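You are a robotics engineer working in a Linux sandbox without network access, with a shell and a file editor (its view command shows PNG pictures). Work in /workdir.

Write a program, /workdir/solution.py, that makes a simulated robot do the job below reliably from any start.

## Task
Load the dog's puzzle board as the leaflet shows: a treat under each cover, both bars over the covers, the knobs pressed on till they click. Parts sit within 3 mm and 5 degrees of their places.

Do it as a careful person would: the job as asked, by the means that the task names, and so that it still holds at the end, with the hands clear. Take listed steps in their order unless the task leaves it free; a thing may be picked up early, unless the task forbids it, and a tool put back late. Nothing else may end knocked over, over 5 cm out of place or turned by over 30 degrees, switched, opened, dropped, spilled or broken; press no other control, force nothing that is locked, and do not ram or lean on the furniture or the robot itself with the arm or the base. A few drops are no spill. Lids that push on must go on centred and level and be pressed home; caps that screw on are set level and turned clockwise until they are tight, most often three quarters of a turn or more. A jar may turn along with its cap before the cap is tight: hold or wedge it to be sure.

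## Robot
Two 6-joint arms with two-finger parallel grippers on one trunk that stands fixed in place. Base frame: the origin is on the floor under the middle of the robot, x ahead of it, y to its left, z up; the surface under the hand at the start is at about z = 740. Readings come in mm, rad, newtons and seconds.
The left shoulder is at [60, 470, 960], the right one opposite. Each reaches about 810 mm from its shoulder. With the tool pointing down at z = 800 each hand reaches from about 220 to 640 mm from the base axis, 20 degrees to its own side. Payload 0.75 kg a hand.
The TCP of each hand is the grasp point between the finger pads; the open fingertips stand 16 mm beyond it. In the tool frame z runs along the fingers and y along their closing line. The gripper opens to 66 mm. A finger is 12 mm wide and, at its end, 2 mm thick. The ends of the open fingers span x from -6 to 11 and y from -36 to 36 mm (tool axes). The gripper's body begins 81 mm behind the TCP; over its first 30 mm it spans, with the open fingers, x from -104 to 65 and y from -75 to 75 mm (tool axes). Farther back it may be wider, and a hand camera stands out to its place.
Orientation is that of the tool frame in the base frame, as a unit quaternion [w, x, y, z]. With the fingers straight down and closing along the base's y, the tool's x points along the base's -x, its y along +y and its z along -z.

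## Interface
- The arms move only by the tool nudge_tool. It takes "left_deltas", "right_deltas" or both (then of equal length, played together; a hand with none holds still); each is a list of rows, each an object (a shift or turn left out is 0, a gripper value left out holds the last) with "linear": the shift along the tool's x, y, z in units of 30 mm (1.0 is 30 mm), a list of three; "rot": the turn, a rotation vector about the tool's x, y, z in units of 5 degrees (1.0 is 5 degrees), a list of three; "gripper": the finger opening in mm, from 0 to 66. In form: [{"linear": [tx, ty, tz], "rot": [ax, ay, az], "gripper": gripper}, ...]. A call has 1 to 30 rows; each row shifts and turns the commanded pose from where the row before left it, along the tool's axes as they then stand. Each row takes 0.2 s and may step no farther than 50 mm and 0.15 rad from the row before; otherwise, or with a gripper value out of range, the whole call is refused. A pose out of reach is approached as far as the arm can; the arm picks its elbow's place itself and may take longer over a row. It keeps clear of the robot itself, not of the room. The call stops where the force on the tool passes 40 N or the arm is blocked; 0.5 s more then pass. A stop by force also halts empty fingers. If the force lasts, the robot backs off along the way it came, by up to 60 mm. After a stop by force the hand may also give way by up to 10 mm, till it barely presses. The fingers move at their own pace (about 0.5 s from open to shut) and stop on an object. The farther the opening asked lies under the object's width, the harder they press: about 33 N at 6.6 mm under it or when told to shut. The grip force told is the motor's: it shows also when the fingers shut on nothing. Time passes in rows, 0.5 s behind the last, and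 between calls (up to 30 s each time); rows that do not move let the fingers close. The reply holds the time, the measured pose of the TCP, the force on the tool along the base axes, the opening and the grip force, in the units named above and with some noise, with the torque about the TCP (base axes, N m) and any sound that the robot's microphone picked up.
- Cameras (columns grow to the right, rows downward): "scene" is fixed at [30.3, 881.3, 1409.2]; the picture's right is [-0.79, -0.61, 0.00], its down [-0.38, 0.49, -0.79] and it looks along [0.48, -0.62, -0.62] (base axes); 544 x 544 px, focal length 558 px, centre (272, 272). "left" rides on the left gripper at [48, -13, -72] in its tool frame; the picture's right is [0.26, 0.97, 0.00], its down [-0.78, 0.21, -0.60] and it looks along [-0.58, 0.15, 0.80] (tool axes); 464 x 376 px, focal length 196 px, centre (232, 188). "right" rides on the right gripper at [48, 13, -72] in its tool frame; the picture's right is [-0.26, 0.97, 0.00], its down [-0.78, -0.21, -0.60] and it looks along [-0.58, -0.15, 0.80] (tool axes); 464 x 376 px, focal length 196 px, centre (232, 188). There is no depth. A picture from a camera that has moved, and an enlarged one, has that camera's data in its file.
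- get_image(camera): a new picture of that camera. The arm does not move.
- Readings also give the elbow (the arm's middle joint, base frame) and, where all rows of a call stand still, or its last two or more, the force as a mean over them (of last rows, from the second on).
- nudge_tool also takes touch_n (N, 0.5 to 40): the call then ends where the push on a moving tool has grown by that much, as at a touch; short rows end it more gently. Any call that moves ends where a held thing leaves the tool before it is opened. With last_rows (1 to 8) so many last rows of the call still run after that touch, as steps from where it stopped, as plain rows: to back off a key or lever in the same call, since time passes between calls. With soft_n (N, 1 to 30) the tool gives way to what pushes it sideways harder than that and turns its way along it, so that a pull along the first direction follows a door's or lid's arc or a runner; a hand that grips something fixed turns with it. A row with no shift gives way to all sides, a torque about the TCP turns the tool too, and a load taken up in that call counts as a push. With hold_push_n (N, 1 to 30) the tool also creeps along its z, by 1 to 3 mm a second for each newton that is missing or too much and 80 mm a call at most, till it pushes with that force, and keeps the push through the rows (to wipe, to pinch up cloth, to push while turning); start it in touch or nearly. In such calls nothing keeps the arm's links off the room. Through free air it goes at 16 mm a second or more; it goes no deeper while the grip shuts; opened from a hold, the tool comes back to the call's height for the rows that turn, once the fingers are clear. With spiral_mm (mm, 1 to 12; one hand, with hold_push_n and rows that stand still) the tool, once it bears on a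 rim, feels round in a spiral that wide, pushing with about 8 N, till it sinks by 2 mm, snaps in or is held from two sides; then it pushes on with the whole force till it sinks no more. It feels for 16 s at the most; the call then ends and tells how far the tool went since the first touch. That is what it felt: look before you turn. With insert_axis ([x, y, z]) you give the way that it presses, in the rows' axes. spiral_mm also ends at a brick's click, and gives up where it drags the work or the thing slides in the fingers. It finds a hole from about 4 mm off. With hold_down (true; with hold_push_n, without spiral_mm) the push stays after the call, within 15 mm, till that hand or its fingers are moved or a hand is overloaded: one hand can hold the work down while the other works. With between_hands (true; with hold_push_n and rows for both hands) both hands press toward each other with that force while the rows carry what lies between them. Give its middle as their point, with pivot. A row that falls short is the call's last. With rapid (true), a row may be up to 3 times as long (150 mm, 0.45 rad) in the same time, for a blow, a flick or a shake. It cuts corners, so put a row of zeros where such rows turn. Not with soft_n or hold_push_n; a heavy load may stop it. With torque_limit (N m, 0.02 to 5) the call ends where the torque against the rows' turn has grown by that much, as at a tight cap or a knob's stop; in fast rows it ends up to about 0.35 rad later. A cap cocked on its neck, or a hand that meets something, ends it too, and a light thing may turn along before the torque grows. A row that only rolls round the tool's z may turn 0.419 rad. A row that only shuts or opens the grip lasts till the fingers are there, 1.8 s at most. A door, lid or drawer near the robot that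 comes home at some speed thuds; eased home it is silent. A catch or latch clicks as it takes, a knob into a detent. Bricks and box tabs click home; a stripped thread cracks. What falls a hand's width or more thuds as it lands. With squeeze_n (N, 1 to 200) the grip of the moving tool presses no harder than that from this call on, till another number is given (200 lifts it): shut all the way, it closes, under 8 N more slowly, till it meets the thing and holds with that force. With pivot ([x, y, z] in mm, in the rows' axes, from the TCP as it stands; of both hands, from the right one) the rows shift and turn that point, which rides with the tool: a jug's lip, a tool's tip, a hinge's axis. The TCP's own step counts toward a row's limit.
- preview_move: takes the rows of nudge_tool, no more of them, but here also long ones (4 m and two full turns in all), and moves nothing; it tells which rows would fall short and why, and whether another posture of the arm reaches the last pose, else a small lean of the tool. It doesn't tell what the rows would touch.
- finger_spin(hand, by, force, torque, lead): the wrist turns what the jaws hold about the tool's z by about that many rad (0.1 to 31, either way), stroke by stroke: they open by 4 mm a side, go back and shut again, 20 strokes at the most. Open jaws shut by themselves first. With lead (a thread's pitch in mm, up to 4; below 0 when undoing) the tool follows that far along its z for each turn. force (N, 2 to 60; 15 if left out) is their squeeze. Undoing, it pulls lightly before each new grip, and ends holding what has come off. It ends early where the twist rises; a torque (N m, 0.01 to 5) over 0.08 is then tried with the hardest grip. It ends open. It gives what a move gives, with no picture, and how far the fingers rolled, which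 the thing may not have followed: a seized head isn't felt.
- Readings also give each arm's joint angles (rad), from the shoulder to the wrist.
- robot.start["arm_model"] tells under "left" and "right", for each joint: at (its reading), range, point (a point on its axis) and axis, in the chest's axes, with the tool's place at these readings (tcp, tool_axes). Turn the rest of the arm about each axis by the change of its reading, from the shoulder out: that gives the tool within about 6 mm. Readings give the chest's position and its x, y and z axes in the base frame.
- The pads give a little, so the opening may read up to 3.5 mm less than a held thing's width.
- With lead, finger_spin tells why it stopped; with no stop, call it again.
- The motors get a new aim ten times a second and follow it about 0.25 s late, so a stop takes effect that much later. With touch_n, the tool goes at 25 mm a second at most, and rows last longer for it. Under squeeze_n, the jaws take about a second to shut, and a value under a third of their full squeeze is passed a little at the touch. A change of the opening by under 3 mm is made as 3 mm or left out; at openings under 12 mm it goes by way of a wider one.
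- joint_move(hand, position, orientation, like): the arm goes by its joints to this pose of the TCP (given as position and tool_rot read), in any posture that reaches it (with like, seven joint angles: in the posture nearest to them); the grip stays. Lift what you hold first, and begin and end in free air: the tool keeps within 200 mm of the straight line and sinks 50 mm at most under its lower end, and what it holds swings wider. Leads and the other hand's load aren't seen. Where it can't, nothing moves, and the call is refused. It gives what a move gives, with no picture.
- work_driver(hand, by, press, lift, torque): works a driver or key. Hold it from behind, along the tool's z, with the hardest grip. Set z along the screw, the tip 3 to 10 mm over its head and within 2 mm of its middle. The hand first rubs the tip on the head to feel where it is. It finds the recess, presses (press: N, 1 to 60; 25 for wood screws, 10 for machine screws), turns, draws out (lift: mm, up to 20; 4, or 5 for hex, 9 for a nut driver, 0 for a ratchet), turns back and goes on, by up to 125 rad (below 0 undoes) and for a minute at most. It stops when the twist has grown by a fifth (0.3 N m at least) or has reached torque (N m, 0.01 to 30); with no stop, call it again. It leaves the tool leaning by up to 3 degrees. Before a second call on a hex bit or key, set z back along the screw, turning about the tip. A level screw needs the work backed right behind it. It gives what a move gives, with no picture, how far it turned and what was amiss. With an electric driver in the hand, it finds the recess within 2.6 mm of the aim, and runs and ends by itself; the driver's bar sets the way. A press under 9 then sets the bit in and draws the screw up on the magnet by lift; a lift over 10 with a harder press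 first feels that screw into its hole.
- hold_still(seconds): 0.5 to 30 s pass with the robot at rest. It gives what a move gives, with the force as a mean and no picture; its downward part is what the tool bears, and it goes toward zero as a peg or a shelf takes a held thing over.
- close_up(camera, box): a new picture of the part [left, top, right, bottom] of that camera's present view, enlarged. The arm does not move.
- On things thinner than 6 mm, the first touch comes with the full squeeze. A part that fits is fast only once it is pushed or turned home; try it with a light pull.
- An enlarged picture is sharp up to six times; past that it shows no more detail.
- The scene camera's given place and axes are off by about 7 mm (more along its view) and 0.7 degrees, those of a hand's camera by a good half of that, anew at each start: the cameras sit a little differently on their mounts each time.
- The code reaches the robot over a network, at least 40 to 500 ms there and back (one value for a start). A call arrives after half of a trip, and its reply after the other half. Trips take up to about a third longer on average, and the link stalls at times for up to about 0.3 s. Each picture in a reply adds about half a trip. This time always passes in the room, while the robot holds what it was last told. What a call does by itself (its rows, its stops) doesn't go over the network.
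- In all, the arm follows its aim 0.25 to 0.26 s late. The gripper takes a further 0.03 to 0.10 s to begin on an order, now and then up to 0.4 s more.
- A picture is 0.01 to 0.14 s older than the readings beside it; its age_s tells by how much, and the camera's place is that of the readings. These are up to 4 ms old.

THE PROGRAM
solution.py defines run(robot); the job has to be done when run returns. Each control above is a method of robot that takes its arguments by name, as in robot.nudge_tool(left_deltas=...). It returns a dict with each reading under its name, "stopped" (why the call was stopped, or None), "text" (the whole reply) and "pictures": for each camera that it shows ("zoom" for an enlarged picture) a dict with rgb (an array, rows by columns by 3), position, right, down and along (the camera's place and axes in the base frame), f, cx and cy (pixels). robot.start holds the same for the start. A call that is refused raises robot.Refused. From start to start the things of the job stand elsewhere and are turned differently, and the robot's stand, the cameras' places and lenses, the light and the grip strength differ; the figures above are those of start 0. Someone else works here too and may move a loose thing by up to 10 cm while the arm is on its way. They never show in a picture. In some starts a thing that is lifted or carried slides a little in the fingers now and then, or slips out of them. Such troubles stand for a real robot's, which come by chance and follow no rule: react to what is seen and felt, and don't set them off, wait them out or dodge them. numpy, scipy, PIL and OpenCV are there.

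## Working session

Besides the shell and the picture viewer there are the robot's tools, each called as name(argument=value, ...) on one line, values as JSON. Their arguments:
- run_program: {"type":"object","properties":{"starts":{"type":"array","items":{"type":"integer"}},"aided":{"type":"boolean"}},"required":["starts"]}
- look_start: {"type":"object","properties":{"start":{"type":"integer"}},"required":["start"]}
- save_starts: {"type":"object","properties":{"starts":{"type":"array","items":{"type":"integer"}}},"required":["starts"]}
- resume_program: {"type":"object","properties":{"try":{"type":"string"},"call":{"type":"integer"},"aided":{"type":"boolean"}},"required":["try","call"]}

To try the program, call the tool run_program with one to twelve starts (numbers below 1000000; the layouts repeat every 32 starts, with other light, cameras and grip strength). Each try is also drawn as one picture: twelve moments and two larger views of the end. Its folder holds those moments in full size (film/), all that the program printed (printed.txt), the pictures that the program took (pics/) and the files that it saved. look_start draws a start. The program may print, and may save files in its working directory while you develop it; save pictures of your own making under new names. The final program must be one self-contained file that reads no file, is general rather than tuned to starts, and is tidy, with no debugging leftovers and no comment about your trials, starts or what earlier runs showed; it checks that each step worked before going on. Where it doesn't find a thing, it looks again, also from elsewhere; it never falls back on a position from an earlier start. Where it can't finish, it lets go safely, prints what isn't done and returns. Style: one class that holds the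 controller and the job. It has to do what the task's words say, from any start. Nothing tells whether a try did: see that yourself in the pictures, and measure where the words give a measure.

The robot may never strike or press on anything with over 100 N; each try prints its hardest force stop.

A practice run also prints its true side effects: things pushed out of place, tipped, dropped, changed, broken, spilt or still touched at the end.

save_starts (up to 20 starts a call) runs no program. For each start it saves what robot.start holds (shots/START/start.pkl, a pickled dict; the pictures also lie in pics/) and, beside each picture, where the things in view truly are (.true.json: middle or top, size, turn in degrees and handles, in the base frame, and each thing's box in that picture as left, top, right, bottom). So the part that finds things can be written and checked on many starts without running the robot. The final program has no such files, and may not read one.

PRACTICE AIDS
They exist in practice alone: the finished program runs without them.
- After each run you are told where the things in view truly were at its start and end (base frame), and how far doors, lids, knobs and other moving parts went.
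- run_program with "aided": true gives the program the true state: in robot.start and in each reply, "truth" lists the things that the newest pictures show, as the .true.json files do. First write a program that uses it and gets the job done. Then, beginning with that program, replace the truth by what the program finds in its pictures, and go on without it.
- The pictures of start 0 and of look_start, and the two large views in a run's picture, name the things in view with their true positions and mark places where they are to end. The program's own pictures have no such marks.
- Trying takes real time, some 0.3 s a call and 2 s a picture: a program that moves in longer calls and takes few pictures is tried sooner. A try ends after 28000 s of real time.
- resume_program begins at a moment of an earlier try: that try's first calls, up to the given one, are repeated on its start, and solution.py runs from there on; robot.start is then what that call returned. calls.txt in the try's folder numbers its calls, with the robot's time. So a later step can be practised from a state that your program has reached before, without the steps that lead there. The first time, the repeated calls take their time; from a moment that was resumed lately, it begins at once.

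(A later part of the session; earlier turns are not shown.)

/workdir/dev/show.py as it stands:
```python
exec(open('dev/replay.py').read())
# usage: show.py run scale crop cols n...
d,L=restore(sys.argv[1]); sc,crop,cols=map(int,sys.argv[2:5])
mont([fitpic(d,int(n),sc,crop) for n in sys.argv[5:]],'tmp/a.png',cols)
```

```bash
cd /workdir; ls runs | tail -5; for s in 3 7; do echo == $s; awk '/APPROACH knob/{f=1} f' runs/016_start$s/log.txt | cut -c1-250 | head -62; done
```

```text
015_start4
016_start14
016_start3
016_start5
016_start7
== 3
[554] APPROACH knob left at [674.6 319.3 739.6] 1 lean 20 gap 52 t 1009.4
      [555] glide right miss [ 0.9 -0.6  0.9] q [-0.2 -0.2  2.1  0.0  1.2  0.0] dq [-1.0  3.3 -6.4 -0.7  4.8  0.5] way [-1.0 -1.0  1.0 -1.0  1.0 -1.0]
      [556] glide left miss [ 2.5 -0.4 -0.3] q [-0.3  0.9  0.9  0.1  0.9  0.1] dq [  2.4  13.4 -25.3  -8.0  13.4  12.2] way [-1.0  1.0  1.0  1.0 -1.0 -1.0]
      [557] grip 52 -> 51.6 0.0 moved [-0.5 -0.1 -2.1]
   [558] refit knob True score 0.98 share 1.48 n1 moved [ 1.4  0.0 -2.2  0.0 -0.2  0.4] z -2.9
      [559] glide left miss [1.4 0.4 2.0] q [-0.3  1.0  0.9  0.1  0.9  0.1] dq [ 1.9 -3.6  2.0 -3.1 -6.4  5.5] way [-1.0  1.0 -1.0  1.0 -1.0 -1.0]
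   [560] refit knob True score 1.00 share 1.46 n1 moved [ 0.5  0.0 -0.8  0.1 -0.1  0.2] z -3.8
      [561] trim [ 1.6  0.2 -9.6 -0.1 -0.5  0.0] -> [-3.2  1.7 -4.7  0.1  0.7  0.1] dq [ -0.9  14.2  -5.5   1.9 -30.4   0.1] daim [  0.0  17.8   0.0   3.6 -23.5  -2.1] F [1.0 0.0 1.0]
      [562] trim [-3.2  1.7 -8.0  0.1  0.7  0.1] -> [ 2.2 -0.6  2.9 -0.5 -0.8  0.1] dq [ 0.3 15.5  0.5  5.1 13.6 -2.0] daim [ 0.0 11.7  0.0  5.6 15.8 -4.6] F [-2.0  0.0  2.0]
      [563] trim [ 2.2 -0.6 -6.5 -0.5 -0.8  0.1] -> [-1.8 -0.6 -2.7 -0.4  0.3 -0.3] dq [  0.0   9.4  -0.6   7.0 -27.7 -11.0] daim [  0.0  12.8   0.0   0.2 -32.1  -2.8] F [-2.0 -0.0  2.0]
      [564] trim [-1.8 -0.6 -9.2 -0.4  0.3 -0.3] -> [ 1.4  1.2  2.0 -0.0 -0.6  0.1] dq [  0.1  18.8  -1.2 -16.0  -4.1  14.0] daim [  0.0  15.2   0.0 -12.4  -7.0  15.5] F [-4.0  1.0  2.0]
   arrived [ 1.6 -1.4  1.6  0.1  0.6  0.1]
      [565] grip 0 -> 28.8 31.1 moved [ 0.1 -0.2 -0.2]
      [566] glide left miss [1.3 1.0 0.5] q [-0.3  1.0  0.9  0.1  0.9  0.1] dq [  0.4  -3.3   7.1   6.6 -13.4  -2.2] way [-1.0 -1.0 -1.0 -1.0  1.0  1.0]
   [567] refit knob True score 1.00 share 0.84 n1 moved [-0.0 -1.5 -0.5  0.6  1.3  0.1] z 46.2
[567] FIT knob left [116.0 -46.0  58.0] lean 21
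      [568] glide left miss [1.4 0.5 5.5] q [-1.2  0.7  1.3  0.0  0.9  0.1] dq [  2.2 -13.5   7.7   0.8  -5.8   0.8] way [-1.0 -1.0  1.0 -1.0 -1.0  1.0]
   [569] refit knob True score 0.98 share 0.84 n1 moved [-0.3 -0.0  0.0 -0.2  0.4 -0.0] z 105.0
   [569] refit board True score 0.96 share 0.38 n1 moved [ 1.0 -0.1  0.5  0.6 -0.0 -0.1] z -0.1
      [570] glide left miss [-1.1 -0.4  2.8] q [-1.2  0.7  1.3  0.1  0.8  0.0] dq [-0.4 -7.5  5.4 -6.4 -4.2  8.9] way [-1.0  1.0  1.0  1.0 -1.0 -1.0]
   [571] refit knob True score 0.98 share 0.84 n1 moved [-0.1 -0.1  0.0 -0.3  0.1 -0.1] z 82.7
   [571] refit board True score 0.94 share 0.30 n1 moved [-0.1  0.1  0.0 -0.0  0.0 -0.0] z -0.0
      [572] trim [-0.5 -0.3 -8.3 -0.3 -0.3 -0.3] -> [ 0.1 -1.5  1.6 -0.8 -0.5  0.1] dq [  0.4  15.8   4.4  -2.1 -11.0   8.5] daim [  0.0  15.4   0.0  -9.4 -10.5  14.4] F [-1.0  2.0  1.0]
      [573] trim [ 0.1 -1.5  0.0 -0.8 -0.5  0.1] -> [ 0.9 -0.9  0.2 -0.6 -0.7  0.0] dq [-0.3  0.9 -0.5 -5.1 -1.2  0.0] daim [ 0.0  0.0  0.0 -2.4 -7.1 -8.6] F [-1.0  3.0  0.0]
      [574] trim [ 0.9 -0.9  0.0 -0.6 -0.7  0.0] -> [-0.7  1.0 -0.5 -0.2 -0.3  0.0] dq [  0.1   1.0  -1.0   5.0 -10.4  -2.0] daim [ 0.0  0.0  0.0  9.6 -5.7 -1.7] F [-0.0 -0.0  1.0]
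      [575] trim [-0.7  1.0  0.0 -0.2 -0.3  0.0] -> [ 0.5  0.8  0.4 -0.2 -0.5  0.0] dq [-0.5 -0.3  1.4 -5.1  0.7  2.0] daim [ 0.0  0.0  0.0 -7.8 14.0  0.7] F [-0.0 -2.0  1.0]
      [576] trim [ 0.5  0.8 -7.1 -0.2 -0.5  0.0] -> [ 0.1 -0.7 -2.6 -0.7 -0.5  0.0] dq [ 0.4  7.4  0.4  5.1  0.2 -2.0] daim [  0.0  12.8   0.0  11.2 -14.7  -3.0] F [0.0 1.0 2.0]
      [577] trim [ 0.0  0.0 -9.7  0.0  0.0 -0.0] -> [-0.5  0.5  1.1 -0.2  0.1  0.0] dq [ -0.6  20.7   0.3   4.9 -18.7  -3.0] daim [  0.0  18.2   0.0   0.3 -13.1  -0.4] F [-1.0  2.0  1.0]
      [579] trim [ 0.0  0.0 -4.0  0.0  0.0 -0.0] -> [-0.1 -0.1 -2.6 -0.1  0.1  0.1] dq [-0.1  2.7 -0.2  1.2 -1.5  1.0] daim [ 0.0  7.5  0.0  0.2 -5.8 -0.2] F [-2.0  4.0  4.0]
      [580] trim [ 0.0  0.0 -4.0 -0.0  0.0  0.0] -> [-0.5  1.1 -3.8  0.2  0.1 -0.0] dq [ 0.2  2.1 -2.5  0.0 -3.4  0.0] daim [ 0.0  7.5  0.0  0.2 -5.8 -0.2] F [-2.0  5.0  7.0]
      [581] trim [ 0.0  0.0 -4.0  0.0  0.0  0.0] -> [-0.1  0.5 -3.7 -0.0 -0.1 -0.1] dq [-0.1  2.4 -3.9 -0.0  2.2 -2.0] daim [ 0.0  7.5  0.0  0.2 -5.8 -0.2] F [-6.0 14.0 12.0]
      [582] trim [ 0.0  0.0 -4.0  0.0  0.0  0.0] -> [-0.1  0.2 -3.3  0.0  0.0  0.1] dq [-0.0  1.7 -0.5 -0.0 -1.6  2.0] daim [ 0.0  7.5  0.0  0.2 -5.8 -0.2] F [-6.0 14.0 17.0]
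      [583] trim [ 0.0  0.0 -4.0 -0.0 -0.0  0.0] -> [-0.4  0.7 -1.9  0.1  0.1  0.1] dq [-0.3  4.6 -0.2  1.9 -7.3  0.0] daim [ 0.0  7.5  0.0  0.2 -5.9 -0.3] F [-6.0 14.0 19.0]
      [584] trim [ 0.0  0.0 -4.0  0.0 -0.0  0.0] -> [-0.0  0.3 -3.9  0.1 -0.2 -0.0] dq [ 1.2  0.4 -0.0 -5.0 -1.9  3.0] daim [ 0.0  7.5  0.0  0.2 -6.0 -0.3] F [-6.0 18.0 22.0]
      [585] trim [ 0.0  0.0 -4.0  0.0 -0.0 -0.0] -> [-0.3  1.3 -2.3  0.3  0.1  0.2] dq [ 0.3  4.1 -0.2 -1.9 -9.2  4.0] daim [ 0.0  7.5  0.0  0.2 -6.0 -0.2] F [-6.0 14.0 21.0]
      [586] trim [ 0.0  0.0 -4.0  0.0  0.0  0.0] -> [-0.2  0.4 -3.8  0.1  0.0 -0.1] dq [ 0.2  0.5  0.3  0.0 -2.9 -2.0] daim [ 0.0  7.5  0.0  0.2 -6.0 -0.2] F [-7.0 18.0 28.0]
      [587] trim [ 0.0  0.0 -4.0 -0.0 -0.0 -0.0] -> [-0.5  0.6 -3.9  0.3  0.1 -0.1] dq [ 0.5 -0.2  1.9  0.1 -6.3 -2.0] daim [ 0.0  7.5  0.0  0.2 -6.0 -0.2] F [-9.0 22.0 32.0]
      [588] trim [ 0.0  0.0 -4.0  0.0 -0.0 -0.0] -> [ 0.4 -0.3 -4.2 -0.1 -0.0  0.1] dq [-0.5 -0.4 -0.4 -0.1  2.9  2.0] daim [ 0.0  7.5  0.0  0.2 -6.1 -0.2] F [-2.0  2.0  5.0]
      [590] grip 44 -> 44.2 0.2 moved [ 4.8 -3.7 21.7]
      [591] glide left miss [ -1.7   1.7 -37.4] q [-1.2  0.6  1.2  0.1  0.9  0.1] dq [ -1.2  55.5  18.5   1.0 -29.1  -1.6] way [ 0.0 -1.0 -1.0  0.0  1.0  0.0]
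   [592] refit board True score 0.97 share 0.33 n1 moved [-1.3 -1.5  0.4 -0.0 -0.1 -0.7] z 0.4
   [592] refit knob True score 1.00 share 1.16 n1 moved [-0.6  0.1 -0.7  1.2 -1.2 -0.1] z 58.4
   RESULT knob [-0.6  0.1 -0.7  1.2 -1.2 -0.1]
[592] APPROACH knob left at [745.1 376.0 739.3] 5 lean 30 gap 52 t 1075.4
      [594] glide left miss [ -0.2   0.5 -19.4] q [-0.1  1.0  0.7 -0.0  0.9  0.2] dq [-11.5  34.6  -9.5  53.5 -10.4 -13.3] way [ 1.0  1.0  1.0 -1.0 -1.0  1.0]
      [595] grip 52 -> 52.1 0.1 moved [-1.2 -0.5  0.5]
   [596] refit knob True score 1.00 share 1.51 n1 moved [ 2.1 -1.1 -2.2 -0.0 -0.2  1.0] z -3.3
      [597] glide left miss [ -5.0   7.0 -29.7] q [-0.1  1.1  0.6 -0.0  0.8  0.1] dq [ -1.1  34.5  19.8  47.3 -23.2 -13.4] way [-1.0  1.0 -1.0  1.0 -1.0 -1.0]
   [598] refit knob True score 1.00 share 1.46 n1 moved [ 0.5 -0.1 -0.9  0.0 -0.0 -1.5] z -4.2
      [599] trim [ -5.2   7.4 -32.8   2.5   1.4  -1.4] -> [ 1.4  2.3  0.1  0.6 -0.6 -0.1] dq [  2.5  42.9  10.9  15.0 -14.1  26.5] daim [ 9.0 47.1  0.0 23.9 -4.0 37.4] F [-5.0  0.0  2.0]
      [600] trim [ 1.4  2.3 -9.0  0.6 -0.6 -0.1] -> [-1.2 -0.7 -1.8 -0.7  0.1  0.4] dq [  0.0  18.0  -9.1  21.0 -18.1   6.0] daim [  0.0  16.0   0.0  14.9 -21.6   0.2] F [1.0 0.0 1.0]
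      [601] trim [-1.2 -0.7 -9.9 -0.7  0.1  0.4] -> [ 1.3 -0.0 -0.7  0.0 -0.2 -0.4] dq [ -0.0   2.1  26.5  -7.0 -25.9 -13.0] daim [  0.0  15.6   0.0 -11.8  -9.6 -13.8] F [ 2.0 -1.0  2.0]
      [602] trim [  1.3  -0.0 -10.6   0.0  -0.2  -0.4] -> [ 2.3  0.3  4.0 -0.2 -0.5  0.1] dq [ -0.2  28.1  -8.7  -2.0 -13.7  11.0] daim [  0.0  19.4   0.0   0.0 -27.6  16.5] F [-4.0  1.0  2.0]
   arrived [ 3.9 -0.7  2.4 -0.1  0.5  0.2]
      [603] grip 0 -> 29.0 31.4 moved [ 0.4 -0.6 -0.3]
      [604] glide left miss [ -4.9   5.1 -29.1] q [-0.1  1.1  0.6 -0.0  0.9  0.2] dq [ -3.4  27.3  33.1  43.9 -33.2  -0.4] way [ 1.0 -1.0 -1.0  1.0  1.0 -1.0]
   [605] refit knob False score 0.36 share 0.30 n2 moved [-0.4 -1.3  0.3  0.4  0.9  0.0] z 76.0
[605] FIT knob left [-116.0   46.0   58.0] lean 30
      [606] glide left miss [ -3.6   5.7 -26.7] q [-1.1  0.3  1.9  0.7  1.0 -1.8] dq [ -2.7  57.0  18.1  13.0 -14.9 -12.7] way [-1.0 -1.0  1.0  1.0 -1.0 -1.0]
   [607] refit knob True score 1.00 share 0.84 n1 moved [ 0.6 -0.9 -0.6  1.8  1.0  0.2] z 136.1
   [607] refit board True score 1.00 share 0.22 n1 moved [-0.5 -0.2 -0.0  0.1  0.1 -0.1] z 0.4
      [608] glide left miss [ -2.3   6.6 -27.4] q [-1.1  0.3  1.9  0.7  0.9 -1.9] dq [  1.5  61.0  16.7  20.2 -22.3 -18.8] way [-1.0  1.0  1.0  1.0 -1.0 -1.0]
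== 7
[556] APPROACH knob left at [505.1 304.2 740.4] -2 lean 0 gap 52 t 943.4
      [557] glide right miss [-2.7  0.6 -2.3] q [-0.2 -0.2  2.1 -0.0  1.2  0.0] dq [ 4.3 -5.4 13.8 -7.1 -7.3 11.2] way [-1.0 -1.0  1.0  1.0  1.0 -1.0]
      [558] glide left miss [ 0.1 -0.9  0.5] q [-0.3  0.6  1.5 -0.0  1.1 -0.1] dq [-0.9  2.4 -6.4 -2.3  7.6  2.2] way [-1.0  1.0  1.0  1.0 -1.0 -1.0]
      [559] grip 52 -> 52.5 0.1 moved [ 0.1 -0.1 -0.4]
   [560] refit knob True score 1.00 share 1.41 n1 moved [ 1.3  0.5 -2.3  0.1 -0.4  0.9] z -2.8
      [561] glide left miss [ 0.3  0.2 -0.5] q [-0.3  0.7  1.5 -0.0  1.0 -0.1] dq [-0.2 -0.4  2.7  2.3 -5.7 -3.1] way [-1.0  1.0  1.0  1.0 -1.0 -1.0]
   [562] refit knob True score 1.00 share 1.41 n1 moved [ 0.0 -0.1 -1.1  0.0 -0.1  1.7] z -3.9
      [563] trim [ 1.0  0.3 -4.6  0.1 -0.3  1.8] -> [-1.0 -0.4 -0.3 -0.1  0.4 -0.2] dq [ -0.9   6.6   4.9  10.4 -22.1 -40.8] daim [  0.0   9.7   0.0   3.8 -12.0 -33.2] F [2.0 1.0 2.0]
      [564] trim [-1.0 -0.4 -9.1 -0.1  0.4 -0.2] -> [ 0.7  1.1 -0.4  0.2  0.0 -0.1] dq [ -1.1  17.1   2.5  -8.7 -14.7   5.0] daim [  0.0  19.1   0.0  -9.9 -12.9  12.7] F [1.0 0.0 1.0]
      [565] trim [ 0.7  1.1 -9.3  0.2  0.0 -0.1] -> [ 2.9 -1.1  1.7 -0.5 -0.6  0.1] dq [-0.3 22.9  0.5  8.9 -8.9 -3.0] daim [  0.0  19.5   0.0  13.7 -19.1 -10.5] F [-1.0  0.0  1.0]
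      [566] trim [ 2.9 -1.1 -7.5 -0.5 -0.6  0.1] -> [-0.2  0.1 -1.0 -0.2  0.2  0.1] dq [ -0.1  13.8  -0.2  -0.0 -29.1   0.0] daim [  0.0  15.7   0.0  -0.0 -30.0  -1.1] F [-1.0  0.0  2.0]
   arrived [-0.2 -0.1 -1.0 -0.2 -0.1  0.1]
      [567] grip 0 -> 28.9 32.6 moved [ 1.5 -0.5 -0.2]
      [568] glide left miss [ 0.1  0.5 -2.9] q [-0.4  0.6  1.5 -0.0  1.0 -0.1] dq [ 2.3  5.2  1.8 -3.7 -6.5  8.4] way [-1.0 -1.0 -1.0  1.0  1.0 -1.0]
   [569] refit knob True score 1.00 share 0.79 n1 moved [ 1.7 -0.7 -0.5 -0.2  0.3 -0.4] z 48.6
[569] FIT knob left [-116.0   46.0   58.0] lean 1
      [570] glide left miss [-0.6  1.2 -2.9] q [-1.1  0.4  1.6 -0.0  1.1 -0.2] dq [ 1.0  2.6  6.4 -2.4 -4.9  2.7] way [-1.0 -1.0  1.0  1.0 -1.0 -1.0]
   [571] refit knob True score 1.00 share 0.79 n1 moved [-0.1  0.0  0.0 -0.0  0.0  0.0] z 111.8
   [571] refit board True score 0.94 share 0.54 n1 moved [-1.2 -1.0  0.2 -0.2 -0.1 -0.1] z -1.0
      [572] glide left miss [-0.6  0.5 -0.6] q [-1.1  0.5  1.6 -0.0  1.0 -0.2] dq [-0.9 -0.5  3.3  0.3 -2.0 -0.1] way [-1.0  1.0  1.0  1.0 -1.0 -1.0]
   [573] refit knob True score 1.00 share 0.79 n1 moved [-0.0 -0.0  0.0 -0.1  0.1 -0.1] z 84.1
   [573] refit board True score 0.93 share 0.48 n1 moved [-0.1 -0.1 -0.3  0.0  0.0 -0.1] z -1.3
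      [574] trim [-0.4  0.3 -6.0  0.1 -0.1  0.0] -> [ 1.3  0.8  1.5  0.0 -0.4 -0.3] dq [ -1.8  13.8   4.6  -4.6 -15.0  -5.5] daim [ 0.0 13.1  0.0 -7.0 -6.0 -0.3] F [ 1.0 -1.0  2.0]
      [575] trim [ 1.3  0.8 -4.5  0.0 -0.4 -0.3] -> [-0.0 -1.8  0.4 -0.8 -0.1  0.5] dq [-0.4 10.5  0.5 12.9  0.1  7.0] daim [ 0.0  9.8  0.0 13.8 -5.6  8.6] F [-1.0  0.0  1.0]
      [576] trim [-0.0 -1.8  0.0 -0.8 -0.1  0.5] -> [ 0.1  0.2  0.2 -0.3 -0.1 -0.4] dq [  0.1   0.3   0.2  -5.2  -8.0 -14.0] daim [  0.0   0.0   0.0 -10.0  -7.0 -14.6] F [ 1.0 -1.0  1.0]
      [577] trim [ 0.1  0.2 -7.7 -0.3 -0.1 -0.4] -> [ 0.0 -0.5 -0.4 -0.7 -0.2  0.1] dq [ 0.0 15.7  1.0  2.0 -9.6  9.0] daim [  0.0  16.8   0.0   6.9 -10.7  14.8] F [-0.0  0.0  1.0]
      [578] trim [ 0.0  0.0 -8.1 -0.0  0.0  0.0] -> [-0.1  0.9 -0.2  0.0  0.0  0.0] dq [ -0.6  16.0   2.2  -0.2 -18.9   0.0] daim [  0.0  17.7   0.0   0.1 -12.2  -0.2] F [ 1.0 -1.0  2.0]
      [580] trim [ 0.0  0.0 -4.0  0.0 -0.0 -0.0] -> [ 0.2  0.0 -3.7 -0.0 -0.0  0.2] dq [-0.4  0.7  0.1 -0.1 -0.4  2.6] daim [ 0.0  8.8  0.0  0.1 -6.4 -0.1] F [-2.0  4.0  8.0]
      [581] trim [ 0.0  0.0 -4.0  0.0  0.0 -0.0] -> [-0.2  0.5 -3.8  0.1  0.0  0.1] dq [-0.1  0.8 -0.7 -0.0 -2.0  2.0] daim [ 0.0  8.8  0.0  0.1 -6.4 -0.1] F [-1.0  4.0 12.0]
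      [582] trim [ 0.0  0.0 -4.0  0.0 -0.0 -0.0] -> [-0.3  0.3 -3.8  0.1  0.0  0.1] dq [ 0.2  0.4  0.0  0.1 -2.1  2.0] daim [ 0.0  8.7  0.0  0.1 -6.4 -0.1] F [-3.0  7.0 19.0]
      [583] trim [ 0.0  0.0 -4.0  0.0  0.0 -0.0] -> [-0.1  0.1 -3.0 -0.0  0.1  0.1] dq [-0.6  1.9  0.6  1.8 -2.9  0.0] daim [ 0.0  8.7  0.0  0.1 -6.4 -0.1] F [-4.0  8.0 20.0]
      [584] trim [ 0.0  0.0 -4.0 -0.0  0.0  0.0] -> [-0.8  0.7  0.2  0.0  0.0  0.1] dq [ 0.7 10.2 -1.9  0.3 -8.6  2.0] daim [ 0.0  8.7  0.0  0.1 -6.4 -0.1] F [-6.0 11.0 22.0]
      [585] trim [ 0.0  0.0 -4.0  0.0  0.0 -0.0] -> [-0.1  0.2 -2.8  0.0  0.0  0.0] dq [-0.0  2.5  0.1 -0.0 -3.1  0.0] daim [ 0.0  8.7  0.0  0.1 -6.6 -0.1] F [-4.0 10.0 23.0]
      [586] trim [ 0.0  0.0 -4.0  0.0 -0.0 -0.0] -> [-0.4  0.4 -2.9  0.0  0.1  0.1] dq [-0.4  2.4 -0.2  1.9 -3.9  0.0] daim [ 0.0  8.7  0.0  0.1 -6.6 -0.1] F [-5.0 11.0 27.0]
      [587] trim [ 0.0  0.0 -4.0 -0.0 -0.0  0.0] -> [-0.1  0.1 -3.9  0.0  0.0 -0.0] dq [ 0.1  0.3 -0.2  0.0 -0.2  0.0] daim [ 0.0  8.7  0.0  0.1 -6.7 -0.2] F [-8.0 18.0 32.0]
   [588] TEXT stopped in row 3 (left hand): the force on the tool passed its limit at 40 N (the readings are from after the stop); the commanded pose is now the measured one | left joints allow a turn about the tool's z of: [3.142, -2.793] stops so f
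[590] SETBACK the left arm was stopped: stopped in row 3 (left hand): the force on the tool passed its limit at 40 N (the readings are from after the stop); the commanded pose is now the measured one
[590] FIT knob left [-116.0   46.0   58.0] lean 1
      [591] glide left miss [ 5.2 -3.8 13.1] q [-1.1  0.5  1.6 -0.0  1.1 -0.2] dq [  1.3 -21.3 -12.8  13.8   3.1   1.2] way [-1.0 -1.0  1.0 -1.0 -1.0 -1.0]
   [592] refit knob True score 1.00 share 0.73 n1 moved [-3.1  0.9  5.9  2.1  3.5 -0.9] z 101.2
   [592] refit board False score 0.29 share 0.14 n2 moved [-14.2   1.8   0.3  -0.0   0.1   2.1] z -1.0
[592] SETBACK the board is not to be seen
[592] FIT knob left [-116.0   46.0   58.0] lean 5
      [593] glide left miss [ 4.7 -3.7 10.2] q [-1.1  0.4  1.7 -0.0  1.0 -0.2] dq [  1.5 -19.5  -4.3  11.4  -9.9  -2.5] way [ 1.0 -1.0  1.0  1.0 -1.0 -1.0]
   [594] refit knob True score 1.00 share 0.71 n1 moved [-0.6  0.0  0.4  0.6  1.1 -0.1] z 98.4
   [594] refit board False score 0.45 share 0.24 n2 moved [-7.2  2.4 -0.8  0.1  0.3 -0.1] z -2.1
[594] SETBACK the board is not to be seen
[594] FIT knob left [-116.0   46.0   58.0] lean 6
      [595] glide left miss [ 3.2 -2.8  9.8] q [-1.1  0.4  1.7 -0.0  1.0 -0.2] dq [ -0.3 -19.5  -2.6  11.1  -5.7  -4.7] way [ 1.0 -1.0  1.0  1.0 -1.0 -1.0]
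   [596] refit knob True score 1.00 share 0.73 n1 moved [-0.2  0.1 -0.1  0.5  1.1  0.1] z 98.5
   [596] refit board False score 0.44 share 0.24 n2 moved [-4.8  0.9 -0.7  0.2  0.5 -0.2] z -2.1
[596] SETBACK the board is not to be seen
[596] FIT knob left [-116.0   46.0   58.0] lean 7
      [597] glide left miss [ 0.6 -2.4  8.9] q [-1.1  0.4  1.7 -0.0  0.9 -0.2] dq [ -0.9 -20.8   2.7  -0.5  -7.1  -1.7] way [-1.0 -1.0  1.0  1.0 -1.0 -1.0]
   [598] refit knob True score 1.00 share 0.71 n1 moved [-0.1  0.2 -0.2  0.9  1.2  0.1] z 99.3
   [598] refit board False score 0.43 share 0.25 n2 moved [-9.4 -0.6  0.2  0.1  0.5 -0.0] z -1.1
[598] SETBACK the board is not to be seen
[598] FIT knob left [-116.0   46.0   58.0] lean 9
      [599] glide left miss [ 0.9 -2.1  9.0] q [-1.1  0.4  1.7 -0.0  0.9 -0.2] dq [ -0.7 -16.3  -6.2   1.3   7.5  -3.5] way [-1.0 -1.0  1.0 -1.0 -1.0  1.0]
   [600] refit knob True score 1.00 share 0.71 n1 moved [-0.2  0.1 -0.2  0.5  1.3 -0.0] z 99.1
   [600] refit board False score 0.42 share 0.24 n2 moved [-1.1 -2.0 -0.5  0.2  0.6 -0.2] z -1.8
[600] SETBACK the board is not to be seen
```

View /workdir/runs/016_start3/film.png

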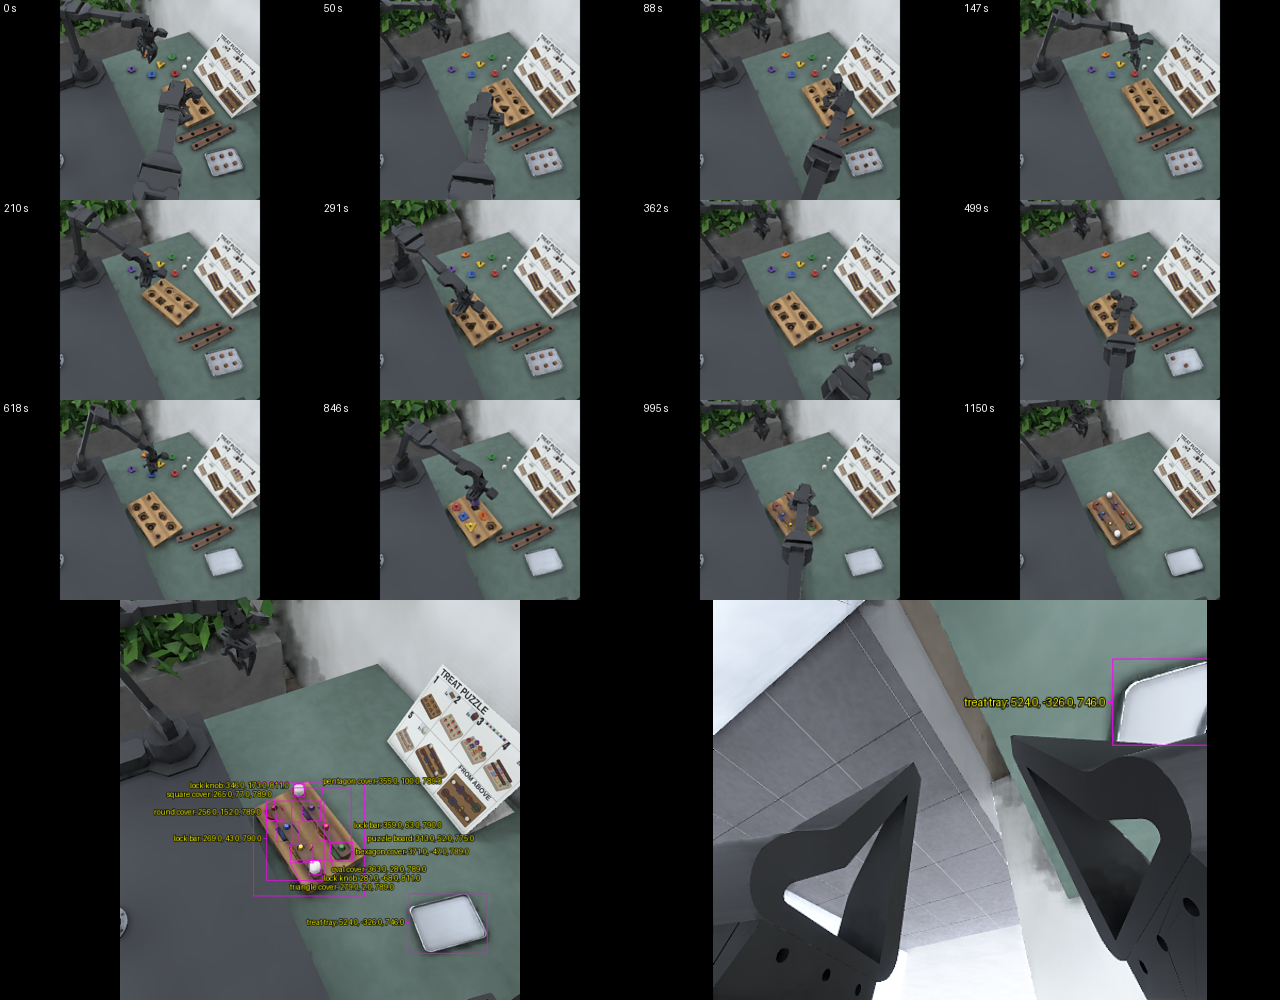

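```bash
cd /workdir && for s in 5 14; do echo == $s; awk '/APPROACH bar/{f=1} f' runs/016_start$s/log.txt | grep -v "glide\|grip" | sed 's/ dq .* F / F /' | cut -c1-170 | head -75; done; tail -5 runs/016_start7/calls.txt | cut -c1-300
```

```text
== 5
[446] APPROACH bar right at [ 463.1 -289.3  739.5] -178 lean 0 gap 54 t 810.3
   [451] refit bar True score 0.97 share 0.94 n1 moved [ 0.1 -0.1  0.5  0.1 -0.3  0.0] z -0.9
   [453] refit bar True score 0.96 share 0.90 n1 moved [ 0.3  0.1 -0.3  0.0  0.2 -0.0] z -1.2
      [454] trim [-2.1 -1.4 -4.2 -0.1 -0.1 -0.2] -> [ 2.0  0.3  0.4  0.4 -0.9 -0.2] F [-0.0  0.0  0.0]
      [455] trim [ 2.0  0.3 -8.8  0.4 -0.9 -0.2] -> [ 0.1 -1.1  0.4  0.2 -0.1  0.3] F [2.0 1.0 1.0]
      [456] trim [ 0.1 -1.1 -8.5  0.2 -0.1  0.3] -> [ 0.7  0.1 -0.2  0.5 -0.3 -0.1] F [-0.0  1.0  2.0]
   arrived [ 0.6  0.0 -0.2  0.5  0.3 -0.1]
   [459] refit bar True score 0.88 share 0.75 n1 moved [-0.0  0.6 -0.3 -1.5  0.3  0.3] z 51.5
[459] FIT bar right [  5.0 -46.0  44.0] lean 2
   [461] refit bar True score 0.92 share 0.78 n1 moved [ 1.4 -0.3  0.9  1.1 -0.1 -0.0] z 111.3
   [461] refit board True score 0.93 share 0.48 n1 moved [ 0.9  1.1 -1.6 -0.4 -0.1 -0.0] z -0.3
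   [463] refit bar False score 0.90 share 0.75 n1 moved [-0.3 -0.1 -0.5 -2.3  0.2  0.1] z 84.7
   [463] refit board True score 0.91 share 0.37 n1 moved [ 0.1  0.2 -0.4  0.0  0.0  0.0] z -0.6
      [464] trim [-1.5 -2.6 -6.0 -0.2  0.1  0.3] -> [ 1.0 -0.2  0.6  0.1 -0.4 -0.1] F [0.0 0.0 1.0]
      [465] trim [ 1.0 -0.2 -5.3  0.1 -0.4 -0.1] -> [-0.7  1.2 -0.4  0.6  0.0 -0.2] F [1.0 0.0 0.0]
      [466] trim [-0.7  1.2  0.0  0.6  0.0 -0.2] -> [-0.6  1.0  2.2  0.4 -0.0  0.4] F [-0.0  0.0  0.0]
      [467] trim [-0.6  1.0  0.0  0.4 -0.0  0.4] -> [ 1.8 -0.1  0.0  0.2 -0.6 -0.1] F [0.0 1.0 1.0]
      [468] trim [ 1.8 -0.1  0.0  0.2 -0.6 -0.1] -> [-1.5 -0.4  0.7  0.1  0.3 -0.0] F [1.0 2.0 1.0]
      [469] trim [-1.5 -0.4  3.0  0.1  0.3 -0.0] -> [ 2.1  0.9 -1.6  0.2 -0.6  0.0] F [ 1.0  4.0 -3.0]
      [470] trim [ 2.1  0.9  0.0  0.2 -0.6  0.0] -> [-0.9  0.1 -0.3 -0.1 -0.0 -0.0] F [ 1.0  3.0 -2.0]
      [471] trim [-0.9  0.1  0.0 -0.1 -0.0 -0.0] -> [-0.6  0.2 -0.5 -0.2 -0.0 -0.0] F [ 2.0  6.0 -3.0]
      [472] trim [-0.6  0.2  0.0 -0.2 -0.0 -0.0] -> [-0.4  0.4 -0.0 -0.2 -0.1 -0.0] F [ 3.0  6.0 -2.0]
      [473] trim [ -0.4   0.4 -10.9  -0.2  -0.1  -0.0] -> [ 0.2 -0.7 -0.8 -0.2 -0.4  0.0] F [0.0 1.0 2.0]
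      [474] trim [ 0.0  0.0 -7.6  0.0  0.0  0.0] -> [ 0.1  0.2  1.7  0.3 -0.0 -0.1] F [ 0.0 -1.0  1.0]
      [475] trim [ 0.0  0.0 -6.7 -0.0 -0.0 -0.0] -> [ 0.4  0.3 -0.7  0.0 -0.0  0.1] F [ 0.0 -1.0  2.0]
      [476] trim [ 0.0  0.0 -7.4 -0.0  0.0 -0.0] -> [ 0.1  0.8 -0.1  0.3 -0.0  0.0] F [-2.0 -5.0  3.0]
   [481] refit board True score 0.91 share 0.72 n1 moved [-0.0 -0.3  0.5 -0.1 -0.0  0.1] z -0.1
   [481] refit bar True score 0.89 share 0.74 n1 moved [ 1.2  0.0 -0.5  0.7  0.1 -0.1] z 43.3
   RESULT bar [ 1.2  0.0 -0.5  0.7  0.1 -0.1]
[481] APPROACH bar right at [ 566.3 -227.6  737.6] 1 lean 20 gap 54 t 866.8
   [484] refit bar True score 0.92 share 0.98 n1 moved [-1.3 -1.6  1.5  0.1 -0.3 -0.0] z -1.9
   [486] refit bar True score 0.94 share 0.94 n1 moved [-0.0  0.3  0.1 -0.1 -0.0 -0.0] z -1.7
      [487] trim [-1.4 -0.3 -4.4 -0.2 -0.3  0.1] -> [ 0.6 -0.4  0.7 -0.2 -0.2 -0.0] F [1.0 0.0 2.0]
      [488] trim [ 0.6 -0.4 -8.6 -0.2 -0.2 -0.0] -> [ 1.4 -0.5  1.5 -0.2 -0.4 -0.1] F [2.0 1.0 1.0]
      [489] trim [ 1.4 -0.5 -7.2 -0.2 -0.4 -0.1] -> [ 0.1  1.8  0.0  0.1 -0.1  0.1] F [0.0 0.0 1.0]
   arrived [-0.1  1.8 -0.0 -0.1 -0.1  0.1]
   [492] refit bar True score 0.80 share 0.70 n2 moved [ 0.2 -2.3 -0.7 -1.5 -0.0 -0.1] z 47.2
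[492] FIT bar right [-5.0 46.0 44.0] lean 20
   [494] TEXT stopped in row 13 (right hand): the held thing left the tool; the commanded pose is now the measured one | right joints allow a turn about the tool's z of: 
[496] SETBACK the right arm was stopped: stopped in row 13 (right hand): the held thing left the tool; the commanded pose is now the measured one
[497] SETBACK the bar is not where it was
DRAG bar [206.2 103.0 743.5] -89 0.0 None
DRAG bar [206.2 103.0 743.5] -89 0.0 None
DRAG bar [206.2 103.0 743.5] -89 0.0 None
DRAG bar [206.2 103.0 743.5] -89 0.0 None
DRAG bar [206.2 103.0 743.5] -89 0.0 None
DRAG bar [206.2 103.0 743.5] -89 0.0 None
DRAG bar [206.2 103.0 743.5] -89 0.0 None
DRAG bar [206.2 103.0 743.5] -89 0.0 None
== 14
[423] APPROACH bar right at [ 517.8 -402.1  739.9] 2 lean 0 gap 42 t 761.1
   [427] refit bar True score 0.95 share 0.95 n1 moved [ 0.7  0.6  1.5 -0.3 -0.4  0.9] z -0.4
   [429] refit bar True score 0.96 share 0.92 n1 moved [ 0.2 -0.1 -0.2 -0.3 -0.0  0.0] z -0.6
      [430] trim [ 2.3 -0.3 -5.1 -0.3 -0.1 -0.0] -> [ 2.2 -0.5  2.4 -0.2  0.0 -0.1] F [-1.0 -1.0  2.0]
      [431] trim [ 2.2 -0.5 -7.8 -0.2  0.0 -0.1] -> [-1.0  0.1 -1.0 -0.1  0.9  0.3] F [ 0.0 -0.0  1.0]
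      [432] trim [-1.0  0.1 -8.8 -0.1  0.9  0.3] -> [-0.5 -0.8 -0.3 -0.4  0.7 -0.2] F [1.0 1.0 1.0]
   arrived [-0.3  0.7 -0.3 -0.3 -0.7 -0.2]
   [435] refit bar True score 0.85 share 0.72 n2 moved [-2.4  0.1  4.7 -6.4  2.2 -0.2] z 53.8
[435] FIT bar right [  5.0 -46.0  44.0] lean 7
   [437] refit bar True score 0.85 share 0.71 n2 moved [ 0.6 -0.0  0.1 -1.7  0.2 -0.1] z 107.8
   [437] refit board True score 0.89 share 0.42 n1 moved [ 0.7 -0.4  0.5  0.6  0.1  0.0] z -1.0
   [439] refit bar False score 0.86 share 0.72 n2 moved [ 0.2  0.1 -0.1  1.4 -0.1  0.1] z 83.9
   [439] refit board True score 0.95 share 0.42 n1 moved [-0.1 -0.3  0.0 -0.0  0.0  0.0] z -0.9
      [440] trim [ 0.3  0.1 -5.5 -0.0 -0.1  0.2] -> [ 0.6 -0.1  0.7  0.0 -0.2  0.2] F [1.0 1.0 1.0]
      [441] trim [ 0.6 -0.1 -4.8  0.0 -0.2  0.2] -> [-0.7  1.2  0.3  0.4  0.1 -0.3] F [0.0 1.0 0.0]
      [442] trim [-0.7  1.2  0.0  0.4  0.1 -0.3] -> [ 0.4  0.8  0.5  0.3 -0.3  0.5] F [-0.0  0.0  2.0]
      [443] trim [ 0.4  0.8  0.0  0.3 -0.3  0.5] -> [ 0.7 -0.0  1.5  0.0 -0.4 -0.2] F [-2.0 -3.0  0.0]
      [444] trim [ 0.7 -0.0  0.0  0.0 -0.4 -0.2] -> [-0.7  1.0  0.5  0.3 -0.1  0.2] F [-1.0 -1.0  1.0]
      [445] trim [-0.7  1.0  2.8  0.3 -0.1  0.2] -> [ 1.1  1.4  3.0  0.4 -0.6 -0.4] F [ 4.0  3.0 -2.0]
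      [446] trim [ 1.1  1.4  3.0  0.4 -0.6 -0.4] -> [-0.3 -0.9  0.0 -0.3 -0.2  0.3] F [ 2.0  3.0 -2.0]
      [447] trim [-0.3 -0.9  0.0 -0.3 -0.2  0.3] -> [ 0.8  1.5 -0.0  0.3 -0.4 -0.5] F [ 2.0  2.0 -3.0]
      [448] trim [ 0.8  1.5  0.0  0.3 -0.4 -0.5] -> [-1.0 -1.3 -1.1 -0.4  0.0  0.3] F [ 3.0  4.0 -2.0]
      [449] trim [ -1.0  -1.3 -10.4  -0.4   0.0   0.3] -> [-0.1 -2.2 -7.1 -0.6 -0.2 -0.3] F [-2.0 -1.0  7.0]
[451] SETBACK the bar did not go in
[451] FIT bar right [  5.0 -46.0  44.0] lean 9
   [453] refit bar True score 0.82 share 0.68 n2 moved [-0.2 -0.0  0.0  0.3  0.5  0.3] z 108.0
   [453] refit board True score 0.95 share 0.46 n1 moved [-0.2  0.2 -0.0  0.0  0.0 -0.1] z -1.0
   [455] refit bar False score 0.53 share 0.50 n2 moved [ 0.5 -0.1 -0.4  0.0 -0.4  0.2] z 83.3
   [455] refit board True score 0.94 share 0.41 n1 moved [ 0.5 -0.4 -0.2  0.2 -0.1  0.1] z -1.2
      [456] trim [ 0.7 -0.2 -5.5  0.4 -0.0  0.2] -> [ 1.4 -0.4  0.3  0.4  0.0 -0.3] F [0.0 1.0 1.0]
      [457] trim [ 1.4 -0.4 -5.3  0.4  0.0 -0.3] -> [-0.3  0.4  0.1  0.7  0.4  0.2] F [1.0 1.0 0.0]
      [458] trim [ -0.3   0.4 -10.0   0.7   0.4   0.2] -> [ 2.1  1.1  1.2  1.0 -0.7 -0.2] F [-2.0 -2.0  2.0]
      [459] trim [ 0.0  0.0 -9.3  0.0  0.0 -0.0] -> [-0.9 -0.5 -0.6 -0.1 -0.2  0.3] F [-1.0 -0.0  2.0]
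      [460] trim [ 0.0  0.0 -9.9 -0.0  0.0 -0.0] -> [-0.2 -0.0 -6.5 -0.0 -0.1  0.1] F [-5.0 -4.0 13.0]
      [461] trim [ 0.0  0.0 -6.5 -0.0  0.0 -0.0] -> [-0.1 -0.8 -6.1 -0.2  0.1 -0.2] F [-9.0 -9.0 17.0]
[463] SETBACK the bar did not go in
[463] FIT bar right [  5.0 -46.0  44.0] lean 9
   [465] refit bar False score 0.50 share 0.47 n2 moved [-0.7 -0.1  0.0  0.4  1.7  0.7] z 107.2
   [465] refit board True score 0.94 share 0.45 n1 moved [-0.2  0.0 -0.2  0.1  0.1 -0.1] z -1.4
   [467] refit bar False score 0.69 share 0.29 n2 moved [ 0.9  0.8 -4.2  4.1 -0.1  0.6] z 78.9
   [467] refit board True score 0.92 share 0.41 n1 moved [ 0.0  0.3  0.0 -0.1 -0.0  0.1] z -1.3
      [468] trim [ -0.2   0.9 -10.7  -0.2  -0.1   0.1] -> [-0.0  0.6 -0.4 -0.2 -0.2  0.1] F [0.0 2.0 1.0]
      [469] trim [ -0.0   0.6 -10.1  -0.2  -0.2   0.1] -> [ 1.4  1.8  1.5  0.5 -0.7 -0.2] F [-1.0 -2.0  1.0]
      [470] trim [ 0.0  0.0 -9.4 -0.0 -0.0 -0.0] -> [-0.7 -1.3 -0.7 -0.1 -0.0  0.2] F [-0.0 -0.0  2.0]
      [471] trim [  0.0   0.0 -10.1   0.0  -0.0  -0.0] -> [ 0.1 -0.1 -6.6  0.1 -0.1 -0.0] F [-5.0 -7.0 10.0]
      [472] trim [ 0.0  0.0 -6.6 -0.0 -0.0  0.0] -> [-0.2 -0.3 -6.4 -0.1  0.1 -0.1] F [-8.0 -9.0 18.0]
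[474] SETBACK the bar did not go in
[474] FIT bar right [  5.0 -46.0  44.0] lean 9
   [476] refit bar False score 0.49 share 0.46 n2 moved [-0.9 -0.1  0.1  1.2  1.9  0.9] z 106.7
   [476] refit board True score 0.93 share 0.44 n1 moved [-0.3 -0.2 -0.0  0.0  0.0 -0.1] z -1.3
   [478] refit bar False score 0.46 share 0.44 n2 moved [-0.5 -0.2 -0.3  0.2  1.8  0.8] z 83.1
   [478] refit board True score 0.99 share 0.43 n1 moved [ 0.4 -0.0  0.0 -0.0 -0.1  0.1] z -1.3
      [479] trim [ 1.1 -1.0 -5.5 -0.2 -0.3  0.0] -> [ 0.3 -0.2  0.0  0.1 -0.0  0.0] F [0.0 1.0 2.0]
      [480] trim [ 0.3 -0.2 -5.5  0.1 -0.0  0.0] -> [ 0.5  2.7  1.4  1.0 -0.2  0.1] F [-1.0  0.0  1.0]
      [481] trim [ 0.5  2.7  0.0  1.0 -0.2  0.1] -> [-0.4  0.2  0.2  0.4  0.1  0.2] F [1.0 0.0 1.0]
      [482] trim [-0.4  0.2 -9.5  0.4  0.1  0.2] -> [ 1.5 -0.9 -1.0  0.3 -0.5 -0.1] F [-1.0 -2.0  1.0]
      [483] trim [  0.0   0.0 -10.0  -0.0  -0.0   0.0] -> [-0.1 -0.4 -2.0 -0.0 -0.2 -0.0] F [-0.0 -1.0  3.0]
      [484] trim [ 0.0  0.0 -6.0  0.0  0.0  0.0] -> [-0.0 -0.3 -1.0 -0.0 -0.0  0.2] F [-1.0 -1.0  4.0]
      [485] trim [ 0.0  0.0 -7.0 -0.0 -0.0  0.0] -> [-0.5 -0.1 -6.5  0.0  0.2  0.0] F [-8.0 -9.0 14.0]
[487] SETBACK the bar did not go in
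[487] FIT bar right [  5.0 -46.0  44.0] lean 9
   [489] refit bar False score 0.50 share 0.47 n2 moved [-0.4  0.0  0.2  0.7  1.8 -0.2] z 107.8
   [489] refit board True score 0.95 share 0.45 n1 moved [-0.5  0.3  0.3 -0.0  0.0 -0.1] z -1.1
   [491] refit bar False score 0.66 share 0.28 n2 moved [ 0.8  0.7 -3.7  3.5  0.2 -0.4] z 80.1
   [491] refit board True score 0.94 share 0.41 n1 moved [ 0.7 -0.2 -0.3  0.0 -0.1  0.1] z -1.3
      [492] trim [ 1.5 -0.7 -5.7 -0.2 -0.3  0.6] -> [ 1.5  1.2  1.0  0.6 -0.0 -0.4] F [ 0.0 -1.0  1.0]
      [493] trim [ 1.5  1.2 -4.7  0.6 -0.0 -0.4] -> [ 0.8  0.6  1.4  0.6  0.0 -0.2] F [-2.0 -2.0  1.0]
      [494] trim [ 0.8  0.6  0.0  0.6  0.0 -0.2] -> [0.4 0.6 0.8 0.6 0.0 0.2] F [-2.0 -3.0  0.0]
      [495] trim [0.4 0.6 0.0 0.6 0.0 0.2] -> [-0.5 -0.9  0.2  0.3  0.4 -0.2] F [-2.0  0.0  2.0]
      [496] trim [-0.5 -0.9  0.0  0.3  0.4 -0.2] -> [ 0.7  1.1  0.4  0.8 -0.0  0.3] F [-1.0 -1.0  0.0]
      [497] trim [ 0.7  1.1  2.8  0.8 -0.0  0.3] -> [-0.2 -0.6  1.8  0.3  0.3 -0.2] F [ 3.0  4.0 -2.0]
      [498] trim [-0.2 -0.6  0.0  0.3  0.3 -0.2] -> [-0.1  1.7 -0.2  0.9  0.2  0.4] F [ 1.0  1.0 -2.0]
      [499] trim [-0.1  1.7  0.0  0.9  0.2  0.4] -> [ 0.0 -2.0 -0.8 -0.1  0.3 -0.1] F [ 2.0  4.0 -1.0]
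      [500] trim [ 0.0 -2.0  0.0 -0.1  0.3 -0.1] -> [-0.2 -0.7 -0.3  0.2  0.3 -0.3] F [ 4.0  5.0 -3.0]
      [501] trim [-0.2 -0.7 -9.9  0.2  0.3 -0.3] -> [ 0.0 -0.3 -4.1  0.2 -0.2  0.2] F [-2.0 -2.0  0.0]
610 1029.7 s get_image
611 1030.4 s get_image
612 1033.9 s nudge_tool
613 1036.0 s nudge_tool
614 1037.0 s joint_move
```

```bash
cd /workdir && python3 dev/show.py 016_start14 1 0 3 429 435 437 439 453 465 && cp tmp/a.png tmp/b.png && python3 dev/show.py 016_start5 1 0 3 459 461 463 481 492 497; grep -n -B3 -A12 '"lock knob"' shots/5/pics/*scene*true.json | tr -d ' \n' | cut -c1-900
```

```text
1:{"time_s":0.0,"things":[{"name":"puzzleboard","centre":[451.0,-32.0,775.0],"size":[300.0,190.0,70.0],"yaw":-76.0,"tilt":0,"foot_top_z":[740.0,810.0],"box":[283,246,425,367]},{"name":"dogtreat","centre":[596.0,-439.0,752.0],"size":[17.0,17.0,17.0],"yaw":-52.0,"tilt":0,"foot_top_z":[744.0,761.0],"box":[419,189,426,197]},{"name":"dogtreat","centre":[621.0,-480.0,752.0],"size":[17.0,17.0,17.0],"yaw":-71.0,"tilt":0,"foot_top_z":[744.0,761.0],"box":[421,177,429,186]},{"name":"dogtreat","centre":[637.0,-414.0,752.0],"size":[17.0,17.0,17.0],"yaw":-55.0,"tilt":0,"foot_top_z":[744.0,761.0],"box":[401,185,408,194]},{"name":"dogtreat","centre":[662.0,-455.0,752.0],"size":[17.0,17.0,17.0],"yaw":-44.0,"tilt":0,"foot_top_z":[744.0,761.0],"box":[404,174,411,182]},{"name":"dogtreat","centre":[678.0,-389.0,752.0],"size":[17.0,17.0,17.0],"yaw":-64.0,"tilt":0,"foot_top_z":[744.0,761.0],"box":[383,181,391,
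```

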